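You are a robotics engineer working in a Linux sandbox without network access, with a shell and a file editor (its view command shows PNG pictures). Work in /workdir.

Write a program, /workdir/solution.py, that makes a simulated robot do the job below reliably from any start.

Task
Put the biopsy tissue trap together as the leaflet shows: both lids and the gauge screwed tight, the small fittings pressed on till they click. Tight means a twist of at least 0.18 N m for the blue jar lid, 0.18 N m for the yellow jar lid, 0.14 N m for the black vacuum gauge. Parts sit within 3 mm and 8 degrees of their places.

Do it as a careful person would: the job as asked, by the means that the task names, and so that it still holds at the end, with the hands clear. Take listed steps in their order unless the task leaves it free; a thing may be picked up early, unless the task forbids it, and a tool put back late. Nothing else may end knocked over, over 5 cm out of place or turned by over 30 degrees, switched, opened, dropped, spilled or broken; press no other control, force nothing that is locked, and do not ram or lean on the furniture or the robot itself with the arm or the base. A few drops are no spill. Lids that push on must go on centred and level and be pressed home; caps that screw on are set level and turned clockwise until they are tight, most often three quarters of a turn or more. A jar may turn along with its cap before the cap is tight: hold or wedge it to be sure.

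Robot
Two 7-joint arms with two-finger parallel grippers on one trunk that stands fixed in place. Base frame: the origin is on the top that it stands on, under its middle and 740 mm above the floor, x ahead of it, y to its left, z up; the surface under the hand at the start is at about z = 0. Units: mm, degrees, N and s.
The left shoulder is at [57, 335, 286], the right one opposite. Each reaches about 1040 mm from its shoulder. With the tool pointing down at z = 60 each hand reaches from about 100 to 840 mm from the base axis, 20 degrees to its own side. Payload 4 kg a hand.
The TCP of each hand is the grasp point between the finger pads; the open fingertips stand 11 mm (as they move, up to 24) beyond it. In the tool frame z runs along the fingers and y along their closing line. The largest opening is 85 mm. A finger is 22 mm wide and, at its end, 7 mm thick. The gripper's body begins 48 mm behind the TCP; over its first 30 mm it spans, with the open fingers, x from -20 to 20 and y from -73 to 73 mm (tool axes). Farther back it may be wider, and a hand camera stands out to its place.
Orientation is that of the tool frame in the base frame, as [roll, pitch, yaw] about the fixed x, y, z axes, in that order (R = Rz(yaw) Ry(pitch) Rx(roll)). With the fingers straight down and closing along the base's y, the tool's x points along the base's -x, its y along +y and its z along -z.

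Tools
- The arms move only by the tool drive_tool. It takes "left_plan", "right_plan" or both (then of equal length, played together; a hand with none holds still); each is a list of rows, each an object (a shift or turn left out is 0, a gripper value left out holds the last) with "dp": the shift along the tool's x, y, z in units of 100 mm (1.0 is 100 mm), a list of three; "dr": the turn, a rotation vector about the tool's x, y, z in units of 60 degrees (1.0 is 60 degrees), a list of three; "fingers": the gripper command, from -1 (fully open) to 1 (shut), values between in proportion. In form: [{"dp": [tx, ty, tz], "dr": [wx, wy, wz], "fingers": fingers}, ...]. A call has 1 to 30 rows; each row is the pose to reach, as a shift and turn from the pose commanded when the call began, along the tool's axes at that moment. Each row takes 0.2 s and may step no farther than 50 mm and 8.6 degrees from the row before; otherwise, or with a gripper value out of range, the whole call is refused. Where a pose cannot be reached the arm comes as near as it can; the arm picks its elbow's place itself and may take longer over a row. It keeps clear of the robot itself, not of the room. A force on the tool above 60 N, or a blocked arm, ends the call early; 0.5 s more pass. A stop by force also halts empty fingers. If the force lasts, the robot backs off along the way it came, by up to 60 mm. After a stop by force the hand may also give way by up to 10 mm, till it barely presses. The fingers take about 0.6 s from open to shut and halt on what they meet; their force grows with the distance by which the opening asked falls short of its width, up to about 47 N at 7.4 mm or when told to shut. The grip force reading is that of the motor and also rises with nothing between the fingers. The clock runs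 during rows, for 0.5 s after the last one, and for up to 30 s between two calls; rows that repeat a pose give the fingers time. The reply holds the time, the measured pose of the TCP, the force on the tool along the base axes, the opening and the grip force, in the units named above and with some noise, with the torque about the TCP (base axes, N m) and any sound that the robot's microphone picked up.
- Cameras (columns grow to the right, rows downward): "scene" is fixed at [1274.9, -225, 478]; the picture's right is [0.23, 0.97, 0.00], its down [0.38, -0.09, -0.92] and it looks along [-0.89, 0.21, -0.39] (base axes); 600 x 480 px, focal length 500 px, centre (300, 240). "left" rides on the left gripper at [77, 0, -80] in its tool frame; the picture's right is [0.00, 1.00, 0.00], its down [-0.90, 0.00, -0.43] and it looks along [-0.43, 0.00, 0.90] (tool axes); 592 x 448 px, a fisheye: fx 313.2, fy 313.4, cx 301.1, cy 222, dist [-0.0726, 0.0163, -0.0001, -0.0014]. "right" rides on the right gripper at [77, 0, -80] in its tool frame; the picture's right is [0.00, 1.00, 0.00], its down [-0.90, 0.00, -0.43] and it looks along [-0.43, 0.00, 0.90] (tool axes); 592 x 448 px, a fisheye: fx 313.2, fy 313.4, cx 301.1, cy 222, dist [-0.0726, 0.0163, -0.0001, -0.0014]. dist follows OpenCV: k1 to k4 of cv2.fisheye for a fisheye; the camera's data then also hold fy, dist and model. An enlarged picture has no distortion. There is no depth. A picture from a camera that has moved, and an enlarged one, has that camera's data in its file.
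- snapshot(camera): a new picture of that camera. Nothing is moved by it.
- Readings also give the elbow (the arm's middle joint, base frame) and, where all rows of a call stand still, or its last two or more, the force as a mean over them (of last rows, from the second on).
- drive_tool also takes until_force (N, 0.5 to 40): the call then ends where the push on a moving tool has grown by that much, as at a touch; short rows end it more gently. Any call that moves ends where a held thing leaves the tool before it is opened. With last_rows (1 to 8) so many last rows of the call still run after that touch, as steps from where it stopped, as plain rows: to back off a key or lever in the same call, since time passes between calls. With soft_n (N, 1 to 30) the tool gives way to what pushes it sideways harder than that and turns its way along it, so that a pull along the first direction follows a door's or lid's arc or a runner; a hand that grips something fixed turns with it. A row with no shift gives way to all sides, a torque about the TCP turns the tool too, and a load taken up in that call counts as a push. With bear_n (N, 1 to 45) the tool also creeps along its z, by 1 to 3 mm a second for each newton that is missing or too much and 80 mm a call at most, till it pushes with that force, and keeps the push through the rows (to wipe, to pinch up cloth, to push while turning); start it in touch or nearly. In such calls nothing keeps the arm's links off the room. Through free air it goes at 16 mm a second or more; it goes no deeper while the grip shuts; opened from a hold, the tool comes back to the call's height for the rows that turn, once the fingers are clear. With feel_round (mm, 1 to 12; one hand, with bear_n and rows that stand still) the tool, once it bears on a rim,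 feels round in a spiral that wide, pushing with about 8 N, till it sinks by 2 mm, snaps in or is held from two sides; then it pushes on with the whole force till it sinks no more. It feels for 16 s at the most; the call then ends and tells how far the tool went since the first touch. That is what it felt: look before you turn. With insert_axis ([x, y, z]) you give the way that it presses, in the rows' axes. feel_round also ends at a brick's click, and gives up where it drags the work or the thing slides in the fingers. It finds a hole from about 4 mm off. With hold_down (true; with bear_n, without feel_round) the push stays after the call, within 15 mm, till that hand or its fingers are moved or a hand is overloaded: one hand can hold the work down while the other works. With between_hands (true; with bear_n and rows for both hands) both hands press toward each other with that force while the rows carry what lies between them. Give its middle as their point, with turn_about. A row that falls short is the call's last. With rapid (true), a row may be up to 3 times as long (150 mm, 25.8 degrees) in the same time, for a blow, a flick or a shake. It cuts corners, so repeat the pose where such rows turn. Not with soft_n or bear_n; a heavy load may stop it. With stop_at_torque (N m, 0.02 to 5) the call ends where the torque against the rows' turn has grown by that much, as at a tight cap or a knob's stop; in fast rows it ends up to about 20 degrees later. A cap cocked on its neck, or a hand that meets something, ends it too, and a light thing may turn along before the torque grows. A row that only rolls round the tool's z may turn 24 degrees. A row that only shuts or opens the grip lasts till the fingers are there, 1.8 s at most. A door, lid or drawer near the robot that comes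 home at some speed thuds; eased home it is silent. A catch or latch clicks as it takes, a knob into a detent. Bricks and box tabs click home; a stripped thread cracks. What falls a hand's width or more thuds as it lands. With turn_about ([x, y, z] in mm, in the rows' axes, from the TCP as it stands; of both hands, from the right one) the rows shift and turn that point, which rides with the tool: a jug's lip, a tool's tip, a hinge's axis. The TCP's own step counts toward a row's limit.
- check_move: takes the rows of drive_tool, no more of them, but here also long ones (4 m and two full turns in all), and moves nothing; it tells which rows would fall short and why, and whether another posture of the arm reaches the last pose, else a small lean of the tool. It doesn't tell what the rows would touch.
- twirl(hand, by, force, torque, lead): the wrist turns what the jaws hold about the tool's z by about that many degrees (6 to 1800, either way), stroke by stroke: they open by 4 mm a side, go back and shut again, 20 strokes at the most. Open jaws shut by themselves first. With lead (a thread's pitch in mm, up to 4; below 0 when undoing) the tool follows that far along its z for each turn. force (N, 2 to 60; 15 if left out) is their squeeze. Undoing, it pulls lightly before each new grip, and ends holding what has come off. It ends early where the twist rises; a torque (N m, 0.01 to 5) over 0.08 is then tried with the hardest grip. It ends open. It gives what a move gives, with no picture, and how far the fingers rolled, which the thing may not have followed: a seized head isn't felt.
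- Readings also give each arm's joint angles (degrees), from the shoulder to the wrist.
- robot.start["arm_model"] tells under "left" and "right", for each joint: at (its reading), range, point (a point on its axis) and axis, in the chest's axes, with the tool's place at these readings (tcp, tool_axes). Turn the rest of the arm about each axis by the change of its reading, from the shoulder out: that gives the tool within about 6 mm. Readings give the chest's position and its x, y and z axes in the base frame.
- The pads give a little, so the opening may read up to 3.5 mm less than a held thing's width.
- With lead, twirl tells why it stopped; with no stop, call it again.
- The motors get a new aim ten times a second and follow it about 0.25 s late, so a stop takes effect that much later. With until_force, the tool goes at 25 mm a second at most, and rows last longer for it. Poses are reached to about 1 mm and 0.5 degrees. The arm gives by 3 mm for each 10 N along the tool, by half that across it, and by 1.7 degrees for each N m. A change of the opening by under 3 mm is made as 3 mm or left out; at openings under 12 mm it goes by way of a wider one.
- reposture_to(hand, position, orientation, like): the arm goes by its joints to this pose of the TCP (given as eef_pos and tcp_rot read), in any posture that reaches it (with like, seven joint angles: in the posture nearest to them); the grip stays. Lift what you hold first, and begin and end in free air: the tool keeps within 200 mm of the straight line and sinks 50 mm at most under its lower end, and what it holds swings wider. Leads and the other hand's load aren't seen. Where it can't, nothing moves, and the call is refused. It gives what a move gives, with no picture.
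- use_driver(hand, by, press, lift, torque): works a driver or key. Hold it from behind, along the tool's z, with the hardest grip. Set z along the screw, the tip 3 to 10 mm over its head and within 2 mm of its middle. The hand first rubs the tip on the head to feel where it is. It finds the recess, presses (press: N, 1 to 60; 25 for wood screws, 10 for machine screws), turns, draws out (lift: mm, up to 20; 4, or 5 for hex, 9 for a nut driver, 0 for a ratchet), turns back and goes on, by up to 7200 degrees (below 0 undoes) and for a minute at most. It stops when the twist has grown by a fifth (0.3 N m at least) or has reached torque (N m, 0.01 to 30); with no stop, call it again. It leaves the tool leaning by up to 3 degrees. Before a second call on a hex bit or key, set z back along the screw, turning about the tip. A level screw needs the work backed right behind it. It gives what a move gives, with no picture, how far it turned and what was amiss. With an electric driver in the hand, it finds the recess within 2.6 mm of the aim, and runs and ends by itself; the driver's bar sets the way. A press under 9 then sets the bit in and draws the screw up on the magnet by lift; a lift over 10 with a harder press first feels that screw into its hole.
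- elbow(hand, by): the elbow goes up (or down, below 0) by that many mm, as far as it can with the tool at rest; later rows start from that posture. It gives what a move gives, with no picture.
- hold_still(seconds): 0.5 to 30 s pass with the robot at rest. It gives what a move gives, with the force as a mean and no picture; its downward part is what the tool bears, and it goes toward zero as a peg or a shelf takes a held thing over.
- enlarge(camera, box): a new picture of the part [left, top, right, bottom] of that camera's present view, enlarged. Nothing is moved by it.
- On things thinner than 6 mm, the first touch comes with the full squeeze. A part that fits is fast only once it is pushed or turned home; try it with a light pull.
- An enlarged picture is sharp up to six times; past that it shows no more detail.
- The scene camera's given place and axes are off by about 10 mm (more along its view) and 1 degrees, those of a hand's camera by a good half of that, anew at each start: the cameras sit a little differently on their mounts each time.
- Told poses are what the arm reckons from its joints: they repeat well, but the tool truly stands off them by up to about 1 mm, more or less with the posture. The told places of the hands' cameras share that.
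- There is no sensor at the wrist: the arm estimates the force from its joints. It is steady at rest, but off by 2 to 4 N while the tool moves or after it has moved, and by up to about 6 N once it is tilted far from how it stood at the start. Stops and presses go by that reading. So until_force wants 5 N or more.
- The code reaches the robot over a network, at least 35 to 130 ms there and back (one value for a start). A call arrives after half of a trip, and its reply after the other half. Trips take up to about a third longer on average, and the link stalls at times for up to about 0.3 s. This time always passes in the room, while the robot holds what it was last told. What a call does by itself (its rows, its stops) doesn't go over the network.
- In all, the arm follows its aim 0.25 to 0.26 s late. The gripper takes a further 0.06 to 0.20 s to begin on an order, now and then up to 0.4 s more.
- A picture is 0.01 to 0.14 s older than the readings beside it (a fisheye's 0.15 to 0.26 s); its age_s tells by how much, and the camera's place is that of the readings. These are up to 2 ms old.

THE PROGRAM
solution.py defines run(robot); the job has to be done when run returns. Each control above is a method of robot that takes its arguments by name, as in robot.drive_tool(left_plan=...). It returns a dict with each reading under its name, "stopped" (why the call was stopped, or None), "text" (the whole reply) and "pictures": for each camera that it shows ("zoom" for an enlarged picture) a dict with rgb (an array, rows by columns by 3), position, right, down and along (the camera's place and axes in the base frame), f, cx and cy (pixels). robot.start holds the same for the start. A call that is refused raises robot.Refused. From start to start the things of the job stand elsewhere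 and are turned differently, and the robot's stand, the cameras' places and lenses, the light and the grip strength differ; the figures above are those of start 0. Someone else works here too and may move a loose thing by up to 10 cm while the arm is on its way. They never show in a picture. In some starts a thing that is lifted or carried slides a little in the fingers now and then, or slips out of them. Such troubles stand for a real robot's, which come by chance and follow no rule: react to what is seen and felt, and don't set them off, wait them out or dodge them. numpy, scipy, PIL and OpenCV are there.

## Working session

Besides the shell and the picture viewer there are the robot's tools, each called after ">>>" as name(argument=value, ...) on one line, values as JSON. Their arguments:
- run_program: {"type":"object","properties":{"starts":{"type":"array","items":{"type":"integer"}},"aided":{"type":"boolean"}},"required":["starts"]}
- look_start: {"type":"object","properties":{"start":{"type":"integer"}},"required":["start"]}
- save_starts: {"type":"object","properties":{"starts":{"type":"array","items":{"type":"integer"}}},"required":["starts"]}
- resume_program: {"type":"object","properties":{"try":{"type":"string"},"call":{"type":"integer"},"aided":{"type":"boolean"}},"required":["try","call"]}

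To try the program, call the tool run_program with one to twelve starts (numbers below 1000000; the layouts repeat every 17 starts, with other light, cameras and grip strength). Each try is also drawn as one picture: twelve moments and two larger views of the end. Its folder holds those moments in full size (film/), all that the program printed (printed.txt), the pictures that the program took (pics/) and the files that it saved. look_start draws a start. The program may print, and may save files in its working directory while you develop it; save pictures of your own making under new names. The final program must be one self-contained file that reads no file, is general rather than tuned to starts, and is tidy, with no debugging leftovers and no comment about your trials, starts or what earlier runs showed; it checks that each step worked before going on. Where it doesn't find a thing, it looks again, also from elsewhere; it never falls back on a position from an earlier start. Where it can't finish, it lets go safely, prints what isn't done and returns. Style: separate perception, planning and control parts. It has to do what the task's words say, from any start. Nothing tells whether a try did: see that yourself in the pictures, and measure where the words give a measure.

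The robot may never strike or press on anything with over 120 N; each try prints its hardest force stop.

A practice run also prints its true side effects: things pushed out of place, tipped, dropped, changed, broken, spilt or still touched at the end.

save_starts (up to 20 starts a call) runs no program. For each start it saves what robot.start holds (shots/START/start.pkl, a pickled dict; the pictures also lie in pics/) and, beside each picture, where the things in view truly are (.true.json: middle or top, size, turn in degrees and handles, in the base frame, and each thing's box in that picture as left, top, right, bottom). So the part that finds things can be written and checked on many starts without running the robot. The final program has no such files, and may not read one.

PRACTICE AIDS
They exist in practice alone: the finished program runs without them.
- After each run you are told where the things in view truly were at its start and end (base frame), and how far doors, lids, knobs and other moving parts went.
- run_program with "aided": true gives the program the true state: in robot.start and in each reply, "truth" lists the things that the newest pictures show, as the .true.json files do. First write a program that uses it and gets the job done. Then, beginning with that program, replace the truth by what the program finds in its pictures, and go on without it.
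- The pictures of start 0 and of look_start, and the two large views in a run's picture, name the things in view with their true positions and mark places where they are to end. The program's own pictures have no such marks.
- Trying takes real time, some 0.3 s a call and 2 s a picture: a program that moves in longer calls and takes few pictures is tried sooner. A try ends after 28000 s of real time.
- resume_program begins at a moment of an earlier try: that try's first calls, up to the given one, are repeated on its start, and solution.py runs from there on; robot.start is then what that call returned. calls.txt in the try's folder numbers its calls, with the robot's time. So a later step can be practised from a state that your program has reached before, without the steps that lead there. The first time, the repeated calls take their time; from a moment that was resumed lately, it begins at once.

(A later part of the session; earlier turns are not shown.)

>>> run_program(starts=[308,309,310,311,312,313,315,316,331,334])

```text
start 308: the program ran to its end; ended at 1467 s after 832 calls; force stops 0; side effects: none; picture: runs/057_start308/film.png
truly, at the start (base frame, mm): trap stand middle [436.0, 35.0, 16.0], turned -55.0 degrees; collecting jar middle [168.0, -154.0, 39.0], turned 45.0 degrees; overflow jar middle [239.0, -83.0, 32.0], turned 45.0 degrees; green tissue basket middle [231.0, -216.0, 42.0], turned 45.0 degrees; white float cage middle [341.0, -53.0, 31.0], turned 147.0 degrees; orange float middle [505.0, 194.0, 18.0], turned 45.0 degrees; grey link pipe middle [793.0, 120.0, 20.0], turned -113.0 degrees; blue jar lid middle [296.0, -281.0, 20.0], turned 45.0 degrees; yellow jar lid middle [575.0, -73.0, 16.0], turned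 123.0 degrees; purple check valve middle [617.0, 266.0, 13.0], turned -93.0 degrees; white air filter middle [560.0, 340.0, 19.0], turned 168.0 degrees; silver hose barb middle [615.0, 106.0, 20.0], turned 45.0 degrees; black vacuum gauge middle [566.0, 156.0, 17.0], turned 45.0 degrees; red regulator knob middle [519.0, 291.0, 9.0], turned -138.0 degrees; brass silencer middle [589.0, 235.0, 13.0], turned 136.0 degrees; trap leaflet middle [287.0, 241.0, 133.0], turned 45.0 degrees
truly, at the end (base frame, mm): trap stand middle [438.0, 35.0, 16.0], turned -55.0 degrees; collecting jar middle [438.0, 87.0, 41.0], turned 88.0 degrees; overflow jar middle [487.0, 18.0, 34.0], turned 5.0 degrees; green tissue basket middle [439.0, 86.0, 48.0], turned -12.0 degrees; white float cage middle [486.0, 18.0, 41.0], turned 166.0 degrees; grey link pipe middle [462.0, 52.0, 133.0], turned 125.0 degrees; blue jar lid middle [438.0, 87.0, 84.0], turned -153.0 degrees; yellow jar lid middle [487.0, 18.0, 70.0], turned 169.0 degrees; purple check valve middle [438.0, 87.0, 107.0], turned -12.0 degrees; white air filter middle [487.0, 18.0, 100.0], turned 62.0 degrees; silver hose barb middle [355.0, 73.0, 38.0], turned 10.0 degrees; black vacuum gauge middle [383.0, 34.0, 35.0], turned -80.0 degrees; red regulator knob middle [417.0, -16.0, 31.0], turned 156.0 degrees; brass silencer middle [443.0, -53.0, 36.0], turned 4.0 degrees; trap leaflet middle [287.0, 241.0, 133.0], turned 45.0 degrees; trap jar tray middle [269.0, -184.0, 6.0], turned 45.0 degrees
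Trouble: the collecting jar is not in its place.
The trap is put together.

start 309: the program ran to its end; ended at 1442 s after 823 calls; force stops 0; side effects: none; picture: runs/057_start309/film.png
truly, at the start (base frame, mm): trap stand middle [488.0, 53.0, 16.0], turned -131.0 degrees; collecting jar middle [578.0, -256.0, 39.0], turned 135.0 degrees; overflow jar middle [508.0, -185.0, 32.0], turned 135.0 degrees; green tissue basket middle [641.0, -194.0, 42.0], turned 135.0 degrees; white float cage middle [571.0, -95.0, 35.0], turned 9.0 degrees; orange float middle [231.0, 81.0, 18.0], turned 135.0 degrees; grey link pipe middle [338.0, 292.0, 23.0], turned 30.0 degrees; blue jar lid middle [706.0, -129.0, 20.0], turned 135.0 degrees; yellow jar lid middle [629.0, -25.0, 20.0], turned -19.0 degrees; purple check valve middle [315.0, 364.0, 9.0], turned 41.0 degrees; white air filter middle [268.0, 303.0, 22.0], turned -83.0 degrees; silver hose barb middle [318.0, 191.0, 20.0], turned 135.0 degrees; black vacuum gauge middle [269.0, 141.0, 17.0], turned 135.0 degrees; red regulator knob middle [160.0, 73.0, 9.0], turned -20.0 degrees; brass silencer middle [225.0, 187.0, 13.0], turned 57.0 degrees; trap leaflet middle [250.0, -187.0, 133.0], turned 134.0 degrees
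truly, at the end (base frame, mm): trap stand middle [489.0, 53.0, 16.0], turned -131.0 degrees; collecting jar middle [539.0, 66.0, 41.0], turned 124.0 degrees; overflow jar middle [484.0, 3.0, 34.0], turned -170.0 degrees; green tissue basket middle [538.0, 66.0, 48.0], turned -109.0 degrees; white float cage middle [484.0, 3.0, 41.0], turned -28.0 degrees; grey link pipe middle [512.0, 35.0, 133.0], turned 49.0 degrees; blue jar lid middle [539.0, 66.0, 84.0], turned -126.0 degrees; yellow jar lid middle [484.0, 3.0, 70.0], turned 155.0 degrees; purple check valve middle [539.0, 66.0, 107.0], turned -10.0 degrees; white air filter middle [484.0, 3.0, 100.0], turned -159.0 degrees; silver hose barb middle [505.0, 143.0, 38.0], turned -155.0 degrees; black vacuum gauge middle [473.0, 106.0, 35.0], turned 115.0 degrees; red regulator knob middle [434.0, 61.0, 31.0], turned 39.0 degrees; brass silencer middle [404.0, 26.0, 36.0], turned 97.0 degrees; trap leaflet middle [250.0, -187.0, 133.0], turned 134.0 degrees; trap fittings tray middle [255.0, 198.0, 6.0], turned 135.0 degrees
The trap is put together.

start 310: the program ran to its end; ended at 1494 s after 869 calls; force stops 0; side effects: none; picture: runs/057_start310/film.png
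truly, at the start (base frame, mm): trap stand middle [468.0, 57.0, 16.0], turned 14.0 degrees; collecting jar middle [590.0, -237.0, 39.0], turned 133.0 degrees; overflow jar middle [521.0, -165.0, 32.0], turned 133.0 degrees; green tissue basket middle [654.0, -177.0, 42.0], turned 133.0 degrees; white float cage middle [585.0, -104.0, 35.0], turned 133.0 degrees; orange float middle [228.0, 87.0, 18.0], turned 134.0 degrees; grey link pipe middle [348.0, 301.0, 23.0], turned -91.0 degrees; blue jar lid middle [721.0, -113.0, 20.0], turned 133.0 degrees; yellow jar lid middle [640.0, -77.0, 20.0], turned 28.0 degrees; purple check valve middle [296.0, 322.0, 13.0], turned -85.0 degrees; white air filter middle [126.0, 80.0, 18.0], turned 120.0 degrees; silver hose barb middle [318.0, 195.0, 20.0], turned 134.0 degrees; black vacuum gauge middle [268.0, 147.0, 17.0], turned 134.0 degrees; red regulator knob middle [48.0, 154.0, 9.0], turned 36.0 degrees; brass silencer middle [244.0, 310.0, 13.0], turned 174.0 degrees; trap leaflet middle [288.0, -236.0, 133.0], turned 141.0 degrees
truly, at the end (base frame, mm): trap stand middle [468.0, 56.0, 16.0], turned 15.0 degrees; collecting jar middle [420.0, 75.0, 41.0], turned -99.0 degrees; overflow jar middle [500.0, 97.0, 34.0], turned -98.0 degrees; green tissue basket middle [420.0, 74.0, 48.0], turned -101.0 degrees; white float cage middle [500.0, 97.0, 41.0], turned 60.0 degrees; grey link pipe middle [460.0, 86.0, 133.0], turned -165.0 degrees; blue jar lid middle [420.0, 75.0, 84.0], turned -122.0 degrees; yellow jar lid middle [500.0, 97.0, 70.0], turned -145.0 degrees; purple check valve middle [420.0, 75.0, 107.0], turned -88.0 degrees; white air filter middle [500.0, 97.0, 100.0], turned -84.0 degrees; silver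 hose barb middle [404.0, -8.0, 38.0], turned 8.0 degrees; black vacuum gauge middle [450.0, 4.0, 35.0], turned 80.0 degrees; red regulator knob middle [508.0, 19.0, 31.0], turned 0.0 degrees; brass silencer middle [553.0, 31.0, 36.0], turned -134.0 degrees; trap leaflet middle [288.0, -236.0, 133.0], turned 141.0 degrees; trap fittings tray middle [255.0, 204.0, 6.0], turned 134.0 degrees
The trap is put together.

start 311: the program ran to its end; ended at 1472 s after 843 calls; force stops 0; side effects: none; picture: runs/057_start311/film.png
truly, at the start (base frame, mm): trap stand middle [490.0, 30.0, 16.0], turned 43.0 degrees; collecting jar middle [578.0, -256.0, 39.0], turned 135.0 degrees; overflow jar middle [508.0, -185.0, 32.0], turned 135.0 degrees; green tissue basket middle [641.0, -194.0, 42.0], turned 135.0 degrees; white float cage middle [570.0, -123.0, 35.0], turned 135.0 degrees; orange float middle [265.0, 95.0, 18.0], turned 133.0 degrees; grey link pipe middle [291.0, 331.0, 23.0], turned -19.0 degrees; blue jar lid middle [706.0, -129.0, 20.0], turned 135.0 degrees; yellow jar lid middle [646.0, -78.0, 20.0], turned -170.0 degrees; purple check valve middle [169.0, 182.0, 13.0], turned -88.0 degrees; white air filter middle [319.0, 245.0, 22.0], turned 146.0 degrees; silver hose barb middle [357.0, 202.0, 20.0], turned 133.0 degrees; black vacuum gauge middle [306.0, 154.0, 17.0], turned 133.0 degrees; red regulator knob middle [119.0, 136.0, 9.0], turned 58.0 degrees; brass silencer middle [212.0, 255.0, 13.0], turned -112.0 degrees; trap leaflet middle [258.0, -203.0, 133.0], turned 129.0 degrees
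truly, at the end (base frame, mm): trap stand middle [491.0, 30.0, 16.0], turned 44.0 degrees; collecting jar middle [441.0, 24.0, 41.0], turned 131.0 degrees; overflow jar middle [500.0, 81.0, 34.0], turned 176.0 degrees; green tissue basket middle [441.0, 24.0, 48.0], turned -109.0 degrees; white float cage middle [500.0, 82.0, 41.0], turned -85.0 degrees; grey link pipe middle [470.0, 53.0, 133.0], turned 44.0 degrees; blue jar lid middle [441.0, 24.0, 84.0], turned -129.0 degrees; yellow jar lid middle [500.0, 81.0, 70.0], turned 69.0 degrees; purple check valve middle [441.0, 24.0, 107.0], turned -26.0 degrees; white air filter middle [500.0, 81.0, 100.0], turned 36.0 degrees; silver hose barb middle [466.0, -57.0, 38.0], turned -164.0 degrees; black vacuum gauge middle [501.0, -24.0, 35.0], turned 128.0 degrees; red regulator knob middle [544.0, 18.0, 31.0], turned 132.0 degrees; brass silencer middle [577.0, 49.0, 36.0], turned -88.0 degrees; trap leaflet middle [258.0, -203.0, 133.0], turned 129.0 degrees; trap fittings tray middle [294.0, 211.0, 6.0], turned 133.0 degrees
Trouble: the air filter is not in its place.
The trap is put together.

start 312: the program ran to its end; ended at 1553 s after 898 calls; force stops 0; side effects: none; picture: runs/057_start312/film.png
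truly, at the start (base frame, mm): trap stand middle [476.0, 70.0, 16.0], turned 136.0 degrees; collecting jar middle [578.0, -256.0, 39.0], turned 135.0 degrees; overflow jar middle [508.0, -185.0, 32.0], turned 135.0 degrees; green tissue basket middle [641.0, -194.0, 42.0], turned 135.0 degrees; white float cage middle [533.0, -107.0, 35.0], turned 96.0 degrees; orange float middle [231.0, 81.0, 18.0], turned 135.0 degrees; grey link pipe middle [365.0, 305.0, 23.0], turned 98.0 degrees; blue jar lid middle [706.0, -129.0, 20.0], turned 135.0 degrees; yellow jar lid middle [646.0, -57.0, 20.0], turned -158.0 degrees; purple check valve middle [265.0, 267.0, 13.0], turned -23.0 degrees; white air filter middle [150.0, 189.0, 22.0], turned 149.0 degrees; silver hose barb middle [318.0, 191.0, 20.0], turned 135.0 degrees; black vacuum gauge middle [269.0, 141.0, 17.0], turned 135.0 degrees; red regulator knob middle [109.0, 106.0, 9.0], turned 109.0 degrees; brass silencer middle [247.0, 195.0, 13.0], turned 93.0 degrees; trap leaflet middle [297.0, -247.0, 133.0], turned 127.0 degrees
truly, at the end (base frame, mm): trap stand middle [477.0, 71.0, 16.0], turned 136.0 degrees; collecting jar middle [486.0, 20.0, 41.0], turned 58.0 degrees; overflow jar middle [426.0, 79.0, 34.0], turned -124.0 degrees; green tissue basket middle [486.0, 20.0, 48.0], turned -130.0 degrees; white float cage middle [426.0, 79.0, 41.0], turned -144.0 degrees; grey link pipe middle [456.0, 49.0, 133.0], turned 136.0 degrees; blue jar lid middle [486.0, 20.0, 84.0], turned 51.0 degrees; yellow jar lid middle [426.0, 79.0, 70.0], turned -34.0 degrees; purple check valve middle [486.0, 20.0, 107.0], turned -23.0 degrees; white air filter middle [426.0, 79.0, 100.0], turned -94.0 degrees;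 silver hose barb middle [565.0, 49.0, 38.0], turned 111.0 degrees; black vacuum gauge middle [530.0, 83.0, 35.0], turned 150.0 degrees; red regulator knob middle [487.0, 125.0, 31.0], turned 155.0 degrees; brass silencer middle [455.0, 157.0, 36.0], turned -74.0 degrees; trap leaflet middle [297.0, -247.0, 133.0], turned 127.0 degrees; trap fittings tray middle [255.0, 198.0, 6.0], turned 135.0 degrees
Trouble: the silencer slipped out of the fingers.
The trap is put together.

start 313: the program ran to its end; ended at 1489 s after 832 calls; force stops 0; side effects: none; picture: runs/057_start313/film.png
truly, at the start (base frame, mm): trap stand middle [441.0, 40.0, 16.0], turned -33.0 degrees; collecting jar middle [564.0, -248.0, 39.0], turned 130.0 degrees; overflow jar middle [500.0, -171.0, 32.0], turned 130.0 degrees; green tissue basket middle [631.0, -192.0, 42.0], turned 130.0 degrees; white float cage middle [543.0, -100.0, 35.0], turned 21.0 degrees; orange float middle [241.0, 93.0, 18.0], turned 137.0 degrees; grey link pipe middle [287.0, 368.0, 23.0], turned -76.0 degrees; blue jar lid middle [702.0, -133.0, 20.0], turned 130.0 degrees; yellow jar lid middle [638.0, -56.0, 20.0], turned 130.0 degrees; purple check valve middle [140.0, 98.0, 9.0], turned -129.0 degrees; white air filter middle [115.0, 172.0, 22.0], turned -92.0 degrees; silver hose barb middle [325.0, 207.0, 20.0], turned 137.0 degrees; black vacuum gauge middle [277.0, 156.0, 17.0], turned 137.0 degrees; red regulator knob middle [161.0, 222.0, 13.0], turned -56.0 degrees; brass silencer middle [224.0, 208.0, 13.0], turned 15.0 degrees; trap leaflet middle [236.0, -176.0, 133.0], turned 134.0 degrees
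truly, at the end (base frame, mm): trap stand middle [442.0, 41.0, 16.0], turned -33.0 degrees; collecting jar middle [423.0, 89.0, 41.0], turned 98.0 degrees; overflow jar middle [494.0, 44.0, 34.0], turned 115.0 degrees; green tissue basket middle [423.0, 89.0, 48.0], turned 52.0 degrees; white float cage middle [493.0, 44.0, 41.0], turned -5.0 degrees; grey link pipe middle [458.0, 67.0, 133.0], turned 147.0 degrees; blue jar lid middle [423.0, 89.0, 84.0], turned 170.0 degrees; yellow jar lid middle [494.0, 44.0, 70.0], turned -15.0 degrees; purple check valve middle [423.0, 89.0, 107.0], turned 3.0 degrees; white air filter middle [494.0, 44.0, 100.0], turned -112.0 degrees; silver hose barb middle [351.0, 45.0, 38.0], turned 125.0 degrees; black vacuum gauge middle [391.0, 19.0, 35.0], turned -144.0 degrees; red regulator knob middle [441.0, -14.0, 31.0], turned 1.0 degrees; brass silencer middle [480.0, -39.0, 36.0], turned 59.0 degrees; trap leaflet middle [236.0, -176.0, 133.0], turned 134.0 degrees; trap fittings tray middle [261.0, 212.0, 6.0], turned 137.0 degrees
The trap is put together.

start 315: the program ran to its end; ended at 1427 s after 818 calls; force stops 0; side effects: none; picture: runs/057_start315/film.png
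truly, at the start (base frame, mm): trap stand middle [436.0, 17.0, 16.0], turned 72.0 degrees; collecting jar middle [578.0, -256.0, 39.0], turned 135.0 degrees; overflow jar middle [508.0, -185.0, 32.0], turned 135.0 degrees; green tissue basket middle [641.0, -194.0, 42.0], turned 135.0 degrees; white float cage middle [534.0, -136.0, 35.0], turned -39.0 degrees; orange float middle [231.0, 81.0, 18.0], turned 135.0 degrees; grey link pipe middle [287.0, 259.0, 24.0], turned 85.0 degrees; blue jar lid middle [706.0, -129.0, 20.0], turned 135.0 degrees; yellow jar lid middle [622.0, -37.0, 20.0], turned 169.0 degrees; purple check valve middle [224.0, 211.0, 13.0], turned 4.0 degrees; white air filter middle [61.0, 154.0, 18.0], turned 43.0 degrees; silver hose barb middle [318.0, 191.0, 20.0], turned 135.0 degrees; black vacuum gauge middle [269.0, 141.0, 17.0], turned 135.0 degrees; red regulator knob middle [264.0, 337.0, 13.0], turned -137.0 degrees; brass silencer middle [191.0, 160.0, 13.0], turned -148.0 degrees; sponge middle [764.0, -679.0, 80.0]
truly, at the end (base frame, mm): trap stand middle [438.0, 17.0, 16.0], turned 72.0 degrees; collecting jar middle [396.0, -14.0, 41.0], turned 171.0 degrees; overflow jar middle [422.0, 67.0, 34.0], turned 144.0 degrees; green tissue basket middle [396.0, -15.0, 48.0], turned 46.0 degrees; white float cage middle [422.0, 66.0, 41.0], turned 23.0 degrees; grey link pipe middle [409.0, 26.0, 133.0], turned 72.0 degrees; blue jar lid middle [396.0, -14.0, 84.0], turned -91.0 degrees; yellow jar lid middle [422.0, 67.0, 70.0], turned 108.0 degrees; purple check valve middle [396.0, -14.0, 107.0], turned 82.0 degrees; white air filter middle [422.0, 67.0, 100.0], turned 85.0 degrees; silver hose barb middle [457.0, -71.0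, 38.0], turned -132.0 degrees; black vacuum gauge middle [472.0, -26.0, 35.0], turned 157.0 degrees; red regulator knob middle [491.0, 31.0, 31.0], turned -164.0 degrees; brass silencer middle [505.0, 75.0, 36.0], turned -36.0 degrees; trap leaflet middle [270.0, -195.0, 133.0], turned 137.0 degrees; trap fittings tray middle [255.0, 198.0, 6.0], turned 135.0 degrees
The trap is put together.

start 316: the program ran to its end; ended at 1592 s after 877 calls; force stops 0; side effects: none; picture: runs/057_start316/film.png
truly, at the start (base frame, mm): trap stand middle [437.0, 33.0, 16.0], turned 70.0 degrees; collecting jar middle [574.0, -256.0, 39.0], turned 134.0 degrees; overflow jar middle [504.0, -184.0, 32.0], turned 134.0 degrees; green tissue basket middle [637.0, -195.0, 42.0], turned 134.0 degrees; white float cage middle [573.0, -102.0, 35.0], turned -41.0 degrees; orange float middle [231.0, 81.0, 18.0], turned 135.0 degrees; grey link pipe middle [305.0, 340.0, 23.0], turned -102.0 degrees; blue jar lid middle [703.0, -131.0, 20.0], turned 134.0 degrees; yellow jar lid middle [634.0, -59.0, 20.0], turned 134.0 degrees; purple check valve middle [181.0, 241.0, 13.0], turned 24.0 degrees; white air filter middle [80.0, 127.0, 18.0], turned 71.0 degrees; silver hose barb middle [318.0, 191.0, 20.0], turned 135.0 degrees; black vacuum gauge middle [269.0, 141.0, 17.0], turned 135.0 degrees; red regulator knob middle [344.0, 284.0, 13.0], turned -165.0 degrees; brass silencer middle [284.0, 204.0, 13.0], turned -85.0 degrees; trap leaflet middle [252.0, -182.0, 133.0], turned 137.0 degrees
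truly, at the end (base frame, mm): trap stand middle [437.0, 33.0, 16.0], turned 70.0 degrees; collecting jar middle [395.0, 2.0, 41.0], turned -138.0 degrees; overflow jar middle [423.0, 83.0, 34.0], turned -108.0 degrees; green tissue basket middle [395.0, 2.0, 48.0], turned 154.0 degrees; white float cage middle [423.0, 83.0, 41.0], turned -83.0 degrees; grey link pipe middle [409.0, 42.0, 133.0], turned 71.0 degrees; blue jar lid middle [395.0, 2.0, 84.0], turned -27.0 degrees; yellow jar lid middle [423.0, 83.0, 70.0], turned -48.0 degrees; purple check valve middle [395.0, 2.0, 107.0], turned -59.0 degrees; white air filter middle [423.0, 83.0, 100.0], turned -176.0 degrees; silver hose barb middle [454.0, -56.0, 38.0], turned 65.0 degrees; black vacuum gauge middle [470.0, -11.0, 35.0], turned 136.0 degrees; red regulator knob middle [490.0, 45.0, 31.0], turned -104.0 degrees; brass silencer middle [506.0, 89.0, 36.0], turned 98.0 degrees; trap leaflet middle [252.0, -182.0, 133.0], turned 137.0 degrees; trap fittings tray middle [255.0, 198.0, 6.0], turned 135.0 degrees
Trouble: the float cage is not in its place.
The trap is put together.

start 331: the simulator could not run this start; take another

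start 334: the program ran to its end; ended at 1524 s after 870 calls; force stops 0; side effects: none; picture: runs/057_start334/film.png
truly, at the start (base frame, mm): trap stand middle [355.0, -42.0, 16.0], turned 63.0 degrees; collecting jar middle [543.0, -291.0, 39.0], turned 135.0 degrees; overflow jar middle [472.0, -221.0, 32.0], turned 135.0 degrees; green tissue basket middle [605.0, -229.0, 42.0], turned 135.0 degrees; white float cage middle [573.0, -88.0, 35.0], turned -163.0 degrees; orange float middle [195.0, 45.0, 18.0], turned 135.0 degrees; grey link pipe middle [248.0, 314.0, 23.0], turned 71.0 degrees; blue jar lid middle [670.0, -164.0, 20.0], turned 135.0 degrees; yellow jar lid middle [506.0, 32.0, 16.0], turned 38.0 degrees; purple check valve middle [99.0, 32.0, 9.0], turned -65.0 degrees; white air filter middle [123.0, 115.0, 22.0], turned 55.0 degrees; silver hose barb middle [283.0, 156.0, 20.0], turned 135.0 degrees; black vacuum gauge middle [233.0, 106.0, 17.0], turned 135.0 degrees; red regulator knob middle [203.0, 175.0, 13.0], turned 64.0 degrees; brass silencer middle [62.0, 66.0, 9.0], turned -87.0 degrees; trap jar tray middle [573.0, -191.0, 6.0], turned 135.0 degrees
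truly, at the end (base frame, mm): trap stand middle [356.0, -43.0, 16.0], turned 63.0 degrees; collecting jar middle [310.0, -67.0, 41.0], turned -128.0 degrees; overflow jar middle [348.0, 8.0, 34.0], turned -169.0 degrees; green tissue basket middle [309.0, -66.0, 48.0], turned 148.0 degrees; white float cage middle [349.0, 8.0, 41.0], turned -109.0 degrees; grey link pipe middle [330.0, -29.0, 133.0], turned 63.0 degrees; blue jar lid middle [310.0, -67.0, 84.0], turned -53.0 degrees; yellow jar lid middle [348.0, 8.0, 70.0], turned -77.0 degrees; purple check valve middle [310.0, -67.0, 107.0], turned -129.0 degrees; white air filter middle [348.0, 8.0, 100.0], turned -30.0 degrees; silver hose barb middle [362.0, -134.0, 38.0], turned 61.0 degrees; black vacuum gauge middle [384.0, -91.0, 35.0], turned -25.0 degrees; red regulator knob middle [411.0, -37.0, 31.0], turned -3.0 degrees; brass silencer middle [431.0, 4.0, 36.0], turned -32.0 degrees; trap leaflet middle [202.0, -216.0, 133.0], turned 134.0 degrees
Trouble: the collecting jar is not in its place.
The trap is put together.
```

```bash
cd /workdir; cmp solution.py /tmp/solution_055.py && echo same; sed -n 1,30p solution.py; echo ...; grep -nE "open\(|pickle|imread|imwrite|np\.(load|save)|truth|\bos\.|sys\.|print\(" solution.py; grep -niE "#.*(trial|try |tries|earlier run|start [0-9]|layout|debug|todo)" solution.py; awk 'length>100' solution.py | wc -l
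python3 - <<'E'
import ast,re
src=open('/workdir/solution.py').read(); t=ast.parse(src)
names={n.name for n in ast.walk(t) if isinstance(n,(ast.FunctionDef,ast.ClassDef))}
names|={a.asname or a.name for n in ast.walk(t) if isinstance(n,(ast.Import,ast.ImportFrom)) for a in n.names}
names|={x.id for n in t.body if isinstance(n,ast.Assign) for tg in n.targets for x in ast.walk(tg) if isinstance(x,ast.Name)}
print('used once only:',[n for n in names if len(re.findall(r'\b'+re.escape(n)+r'\b',src))<2 and not n.startswith('__')])
E
cat runs/055_start*/printed.txt runs/057_start*/printed.txt | sed -E 's/the [a-z ]+ is not in/X is not in/' | sort | uniq -c
```

```text
same
"""Puts the biopsy tissue trap together with a two-armed robot.

The file has five parts: geometry, models of the things, perception, planning and control,
followed by the job that ties them together. Units are mm, degrees and N throughout.
"""
from collections import Counter
from contextlib import contextmanager
from copy import copy
from dataclasses import dataclass, replace
from functools import cached_property, lru_cache
from itertools import groupby

import cv2
import numpy as np
from scipy.optimize import least_squares
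from scipy.spatial import ConvexHull, cKDTree
from scipy.spatial.distance import cdist
from scipy.spatial.transform import Rotation


class Trouble(Exception):
    """A step did not work out; it may be tried again."""


# ======================================================================================
# Geometry
# ======================================================================================

UP = np.array([0.0, 0.0, 1.0])

...
2413:                print(f"Trouble: {trouble}.")
2440:            print(f"Trouble: {further}.")
2467:    print(f"Not done: {', '.join(undone)}." if undone else "The trap is put together.")
0
used once only: []
     19 The trap is put together.
      9 Trouble: X is not in its place.
      1 Trouble: the silencer slipped out of the fingers.
```

View /workdir/runs/057_start312/film.png

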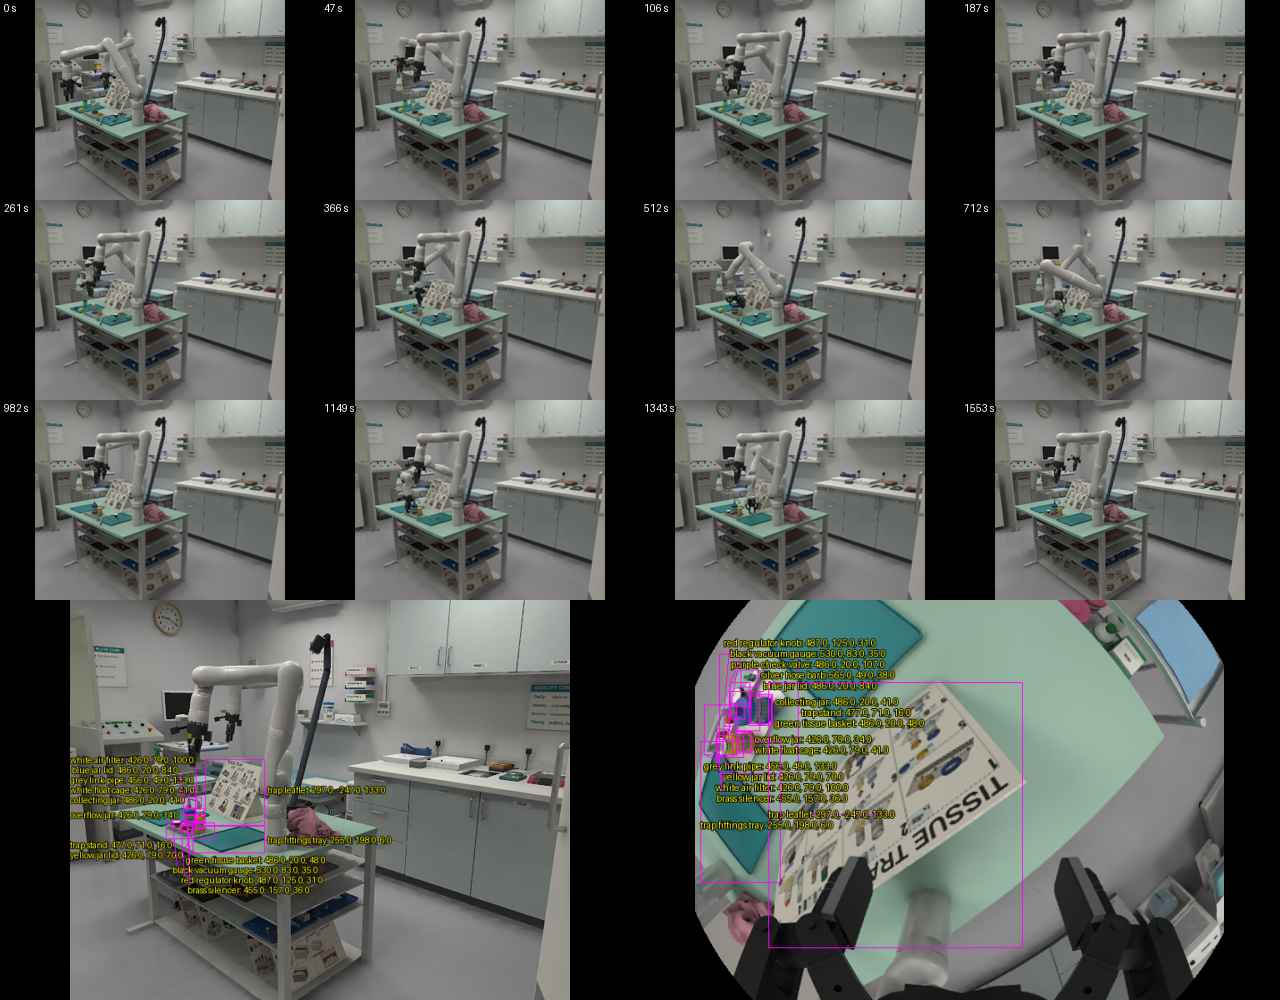

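>>> run_program(starts=[348])

```text
start 348: the simulator could not run this start; take another
```

```bash
cd /workdir; ls -d runs/*331* runs/*348* 2>/dev/null; for d in runs/*start331 runs/*start348; do [ -d $d ] && ls -la $d; done
```

```text
(no output)
```

>>> save_starts(starts=[331,348,365,382])

```text
start 331: the simulator could not run this start; take another
start 348: the simulator could not run this start; take another
start 365: the simulator could not run this start; take another
start 382: the simulator could not run this start; take another
```

>>> run_program(starts=[321])

```text
start 321: the program ran to its end; ended at 1629 s after 903 calls; force stops 0; side effects: none; picture: runs/060_start321/film.png
truly, at the start (base frame, mm): trap stand middle [454.0, 49.0, 16.0], turned 62.0 degrees; collecting jar middle [564.0, -249.0, 39.0], turned 132.0 degrees; overflow jar middle [498.0, -175.0, 32.0], turned 132.0 degrees; green tissue basket middle [630.0, -191.0, 42.0], turned 132.0 degrees; white float cage middle [538.0, -102.0, 35.0], turned 55.0 degrees; orange float middle [230.0, 81.0, 18.0], turned 135.0 degrees; grey link pipe middle [296.0, 351.0, 25.0], turned -180.0 degrees; blue jar lid middle [698.0, -129.0, 20.0], turned 132.0 degrees; yellow jar lid middle [634.0, -19.0, 20.0], turned 87.0 degrees; purple check valve middle [267.0, 222.0, 13.0], turned -13.0 degrees; white air filter middle [73.0, 132.0, 18.0], turned 138.0 degrees; silver hose barb middle [318.0, 191.0, 20.0], turned 135.0 degrees; black vacuum gauge middle [269.0, 141.0, 17.0], turned 135.0 degrees; red regulator knob middle [201.0, 169.0, 13.0], turned 54.0 degrees; brass silencer middle [366.0, 250.0, 13.0], turned -132.0 degrees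; trap leaflet middle [294.0, -213.0, 133.0], turned 135.0 degrees
truly, at the end (base frame, mm): trap stand middle [455.0, 48.0, 16.0], turned 62.0 degrees; collecting jar middle [409.0, 25.0, 41.0], turned 83.0 degrees; overflow jar middle [448.0, 99.0, 34.0], turned -136.0 degrees; green tissue basket middle [408.0, 25.0, 48.0], turned -106.0 degrees; white float cage middle [449.0, 99.0, 41.0], turned -15.0 degrees; grey link pipe middle [429.0, 62.0, 133.0], turned -118.0 degrees; blue jar lid middle [409.0, 25.0, 84.0], turned 164.0 degrees; yellow jar lid middle [448.0, 99.0, 70.0], turned -82.0 degrees; purple check valve middle [409.0, 25.0, 107.0], turned 53.0 degrees; white air filter middle [448.0, 99.0, 100.0], turned -86.0 degrees; silver hose barb middle [458.0, -42.0, 38.0], turned 57.0 degrees; black vacuum gauge middle [481.0, 0.0, 35.0], turned 127.0 degrees; red regulator knob middle [509.0, 53.0, 31.0], turned 66.0 degrees; brass silencer middle [531.0, 93.0, 36.0], turned -86.0 degrees; trap leaflet middle [294.0, -213.0, 133.0], turned 135.0 degrees; trap fittings tray middle [257.0, 204.0, 6.0], turned 135.0 degrees
The trap is put together.
```

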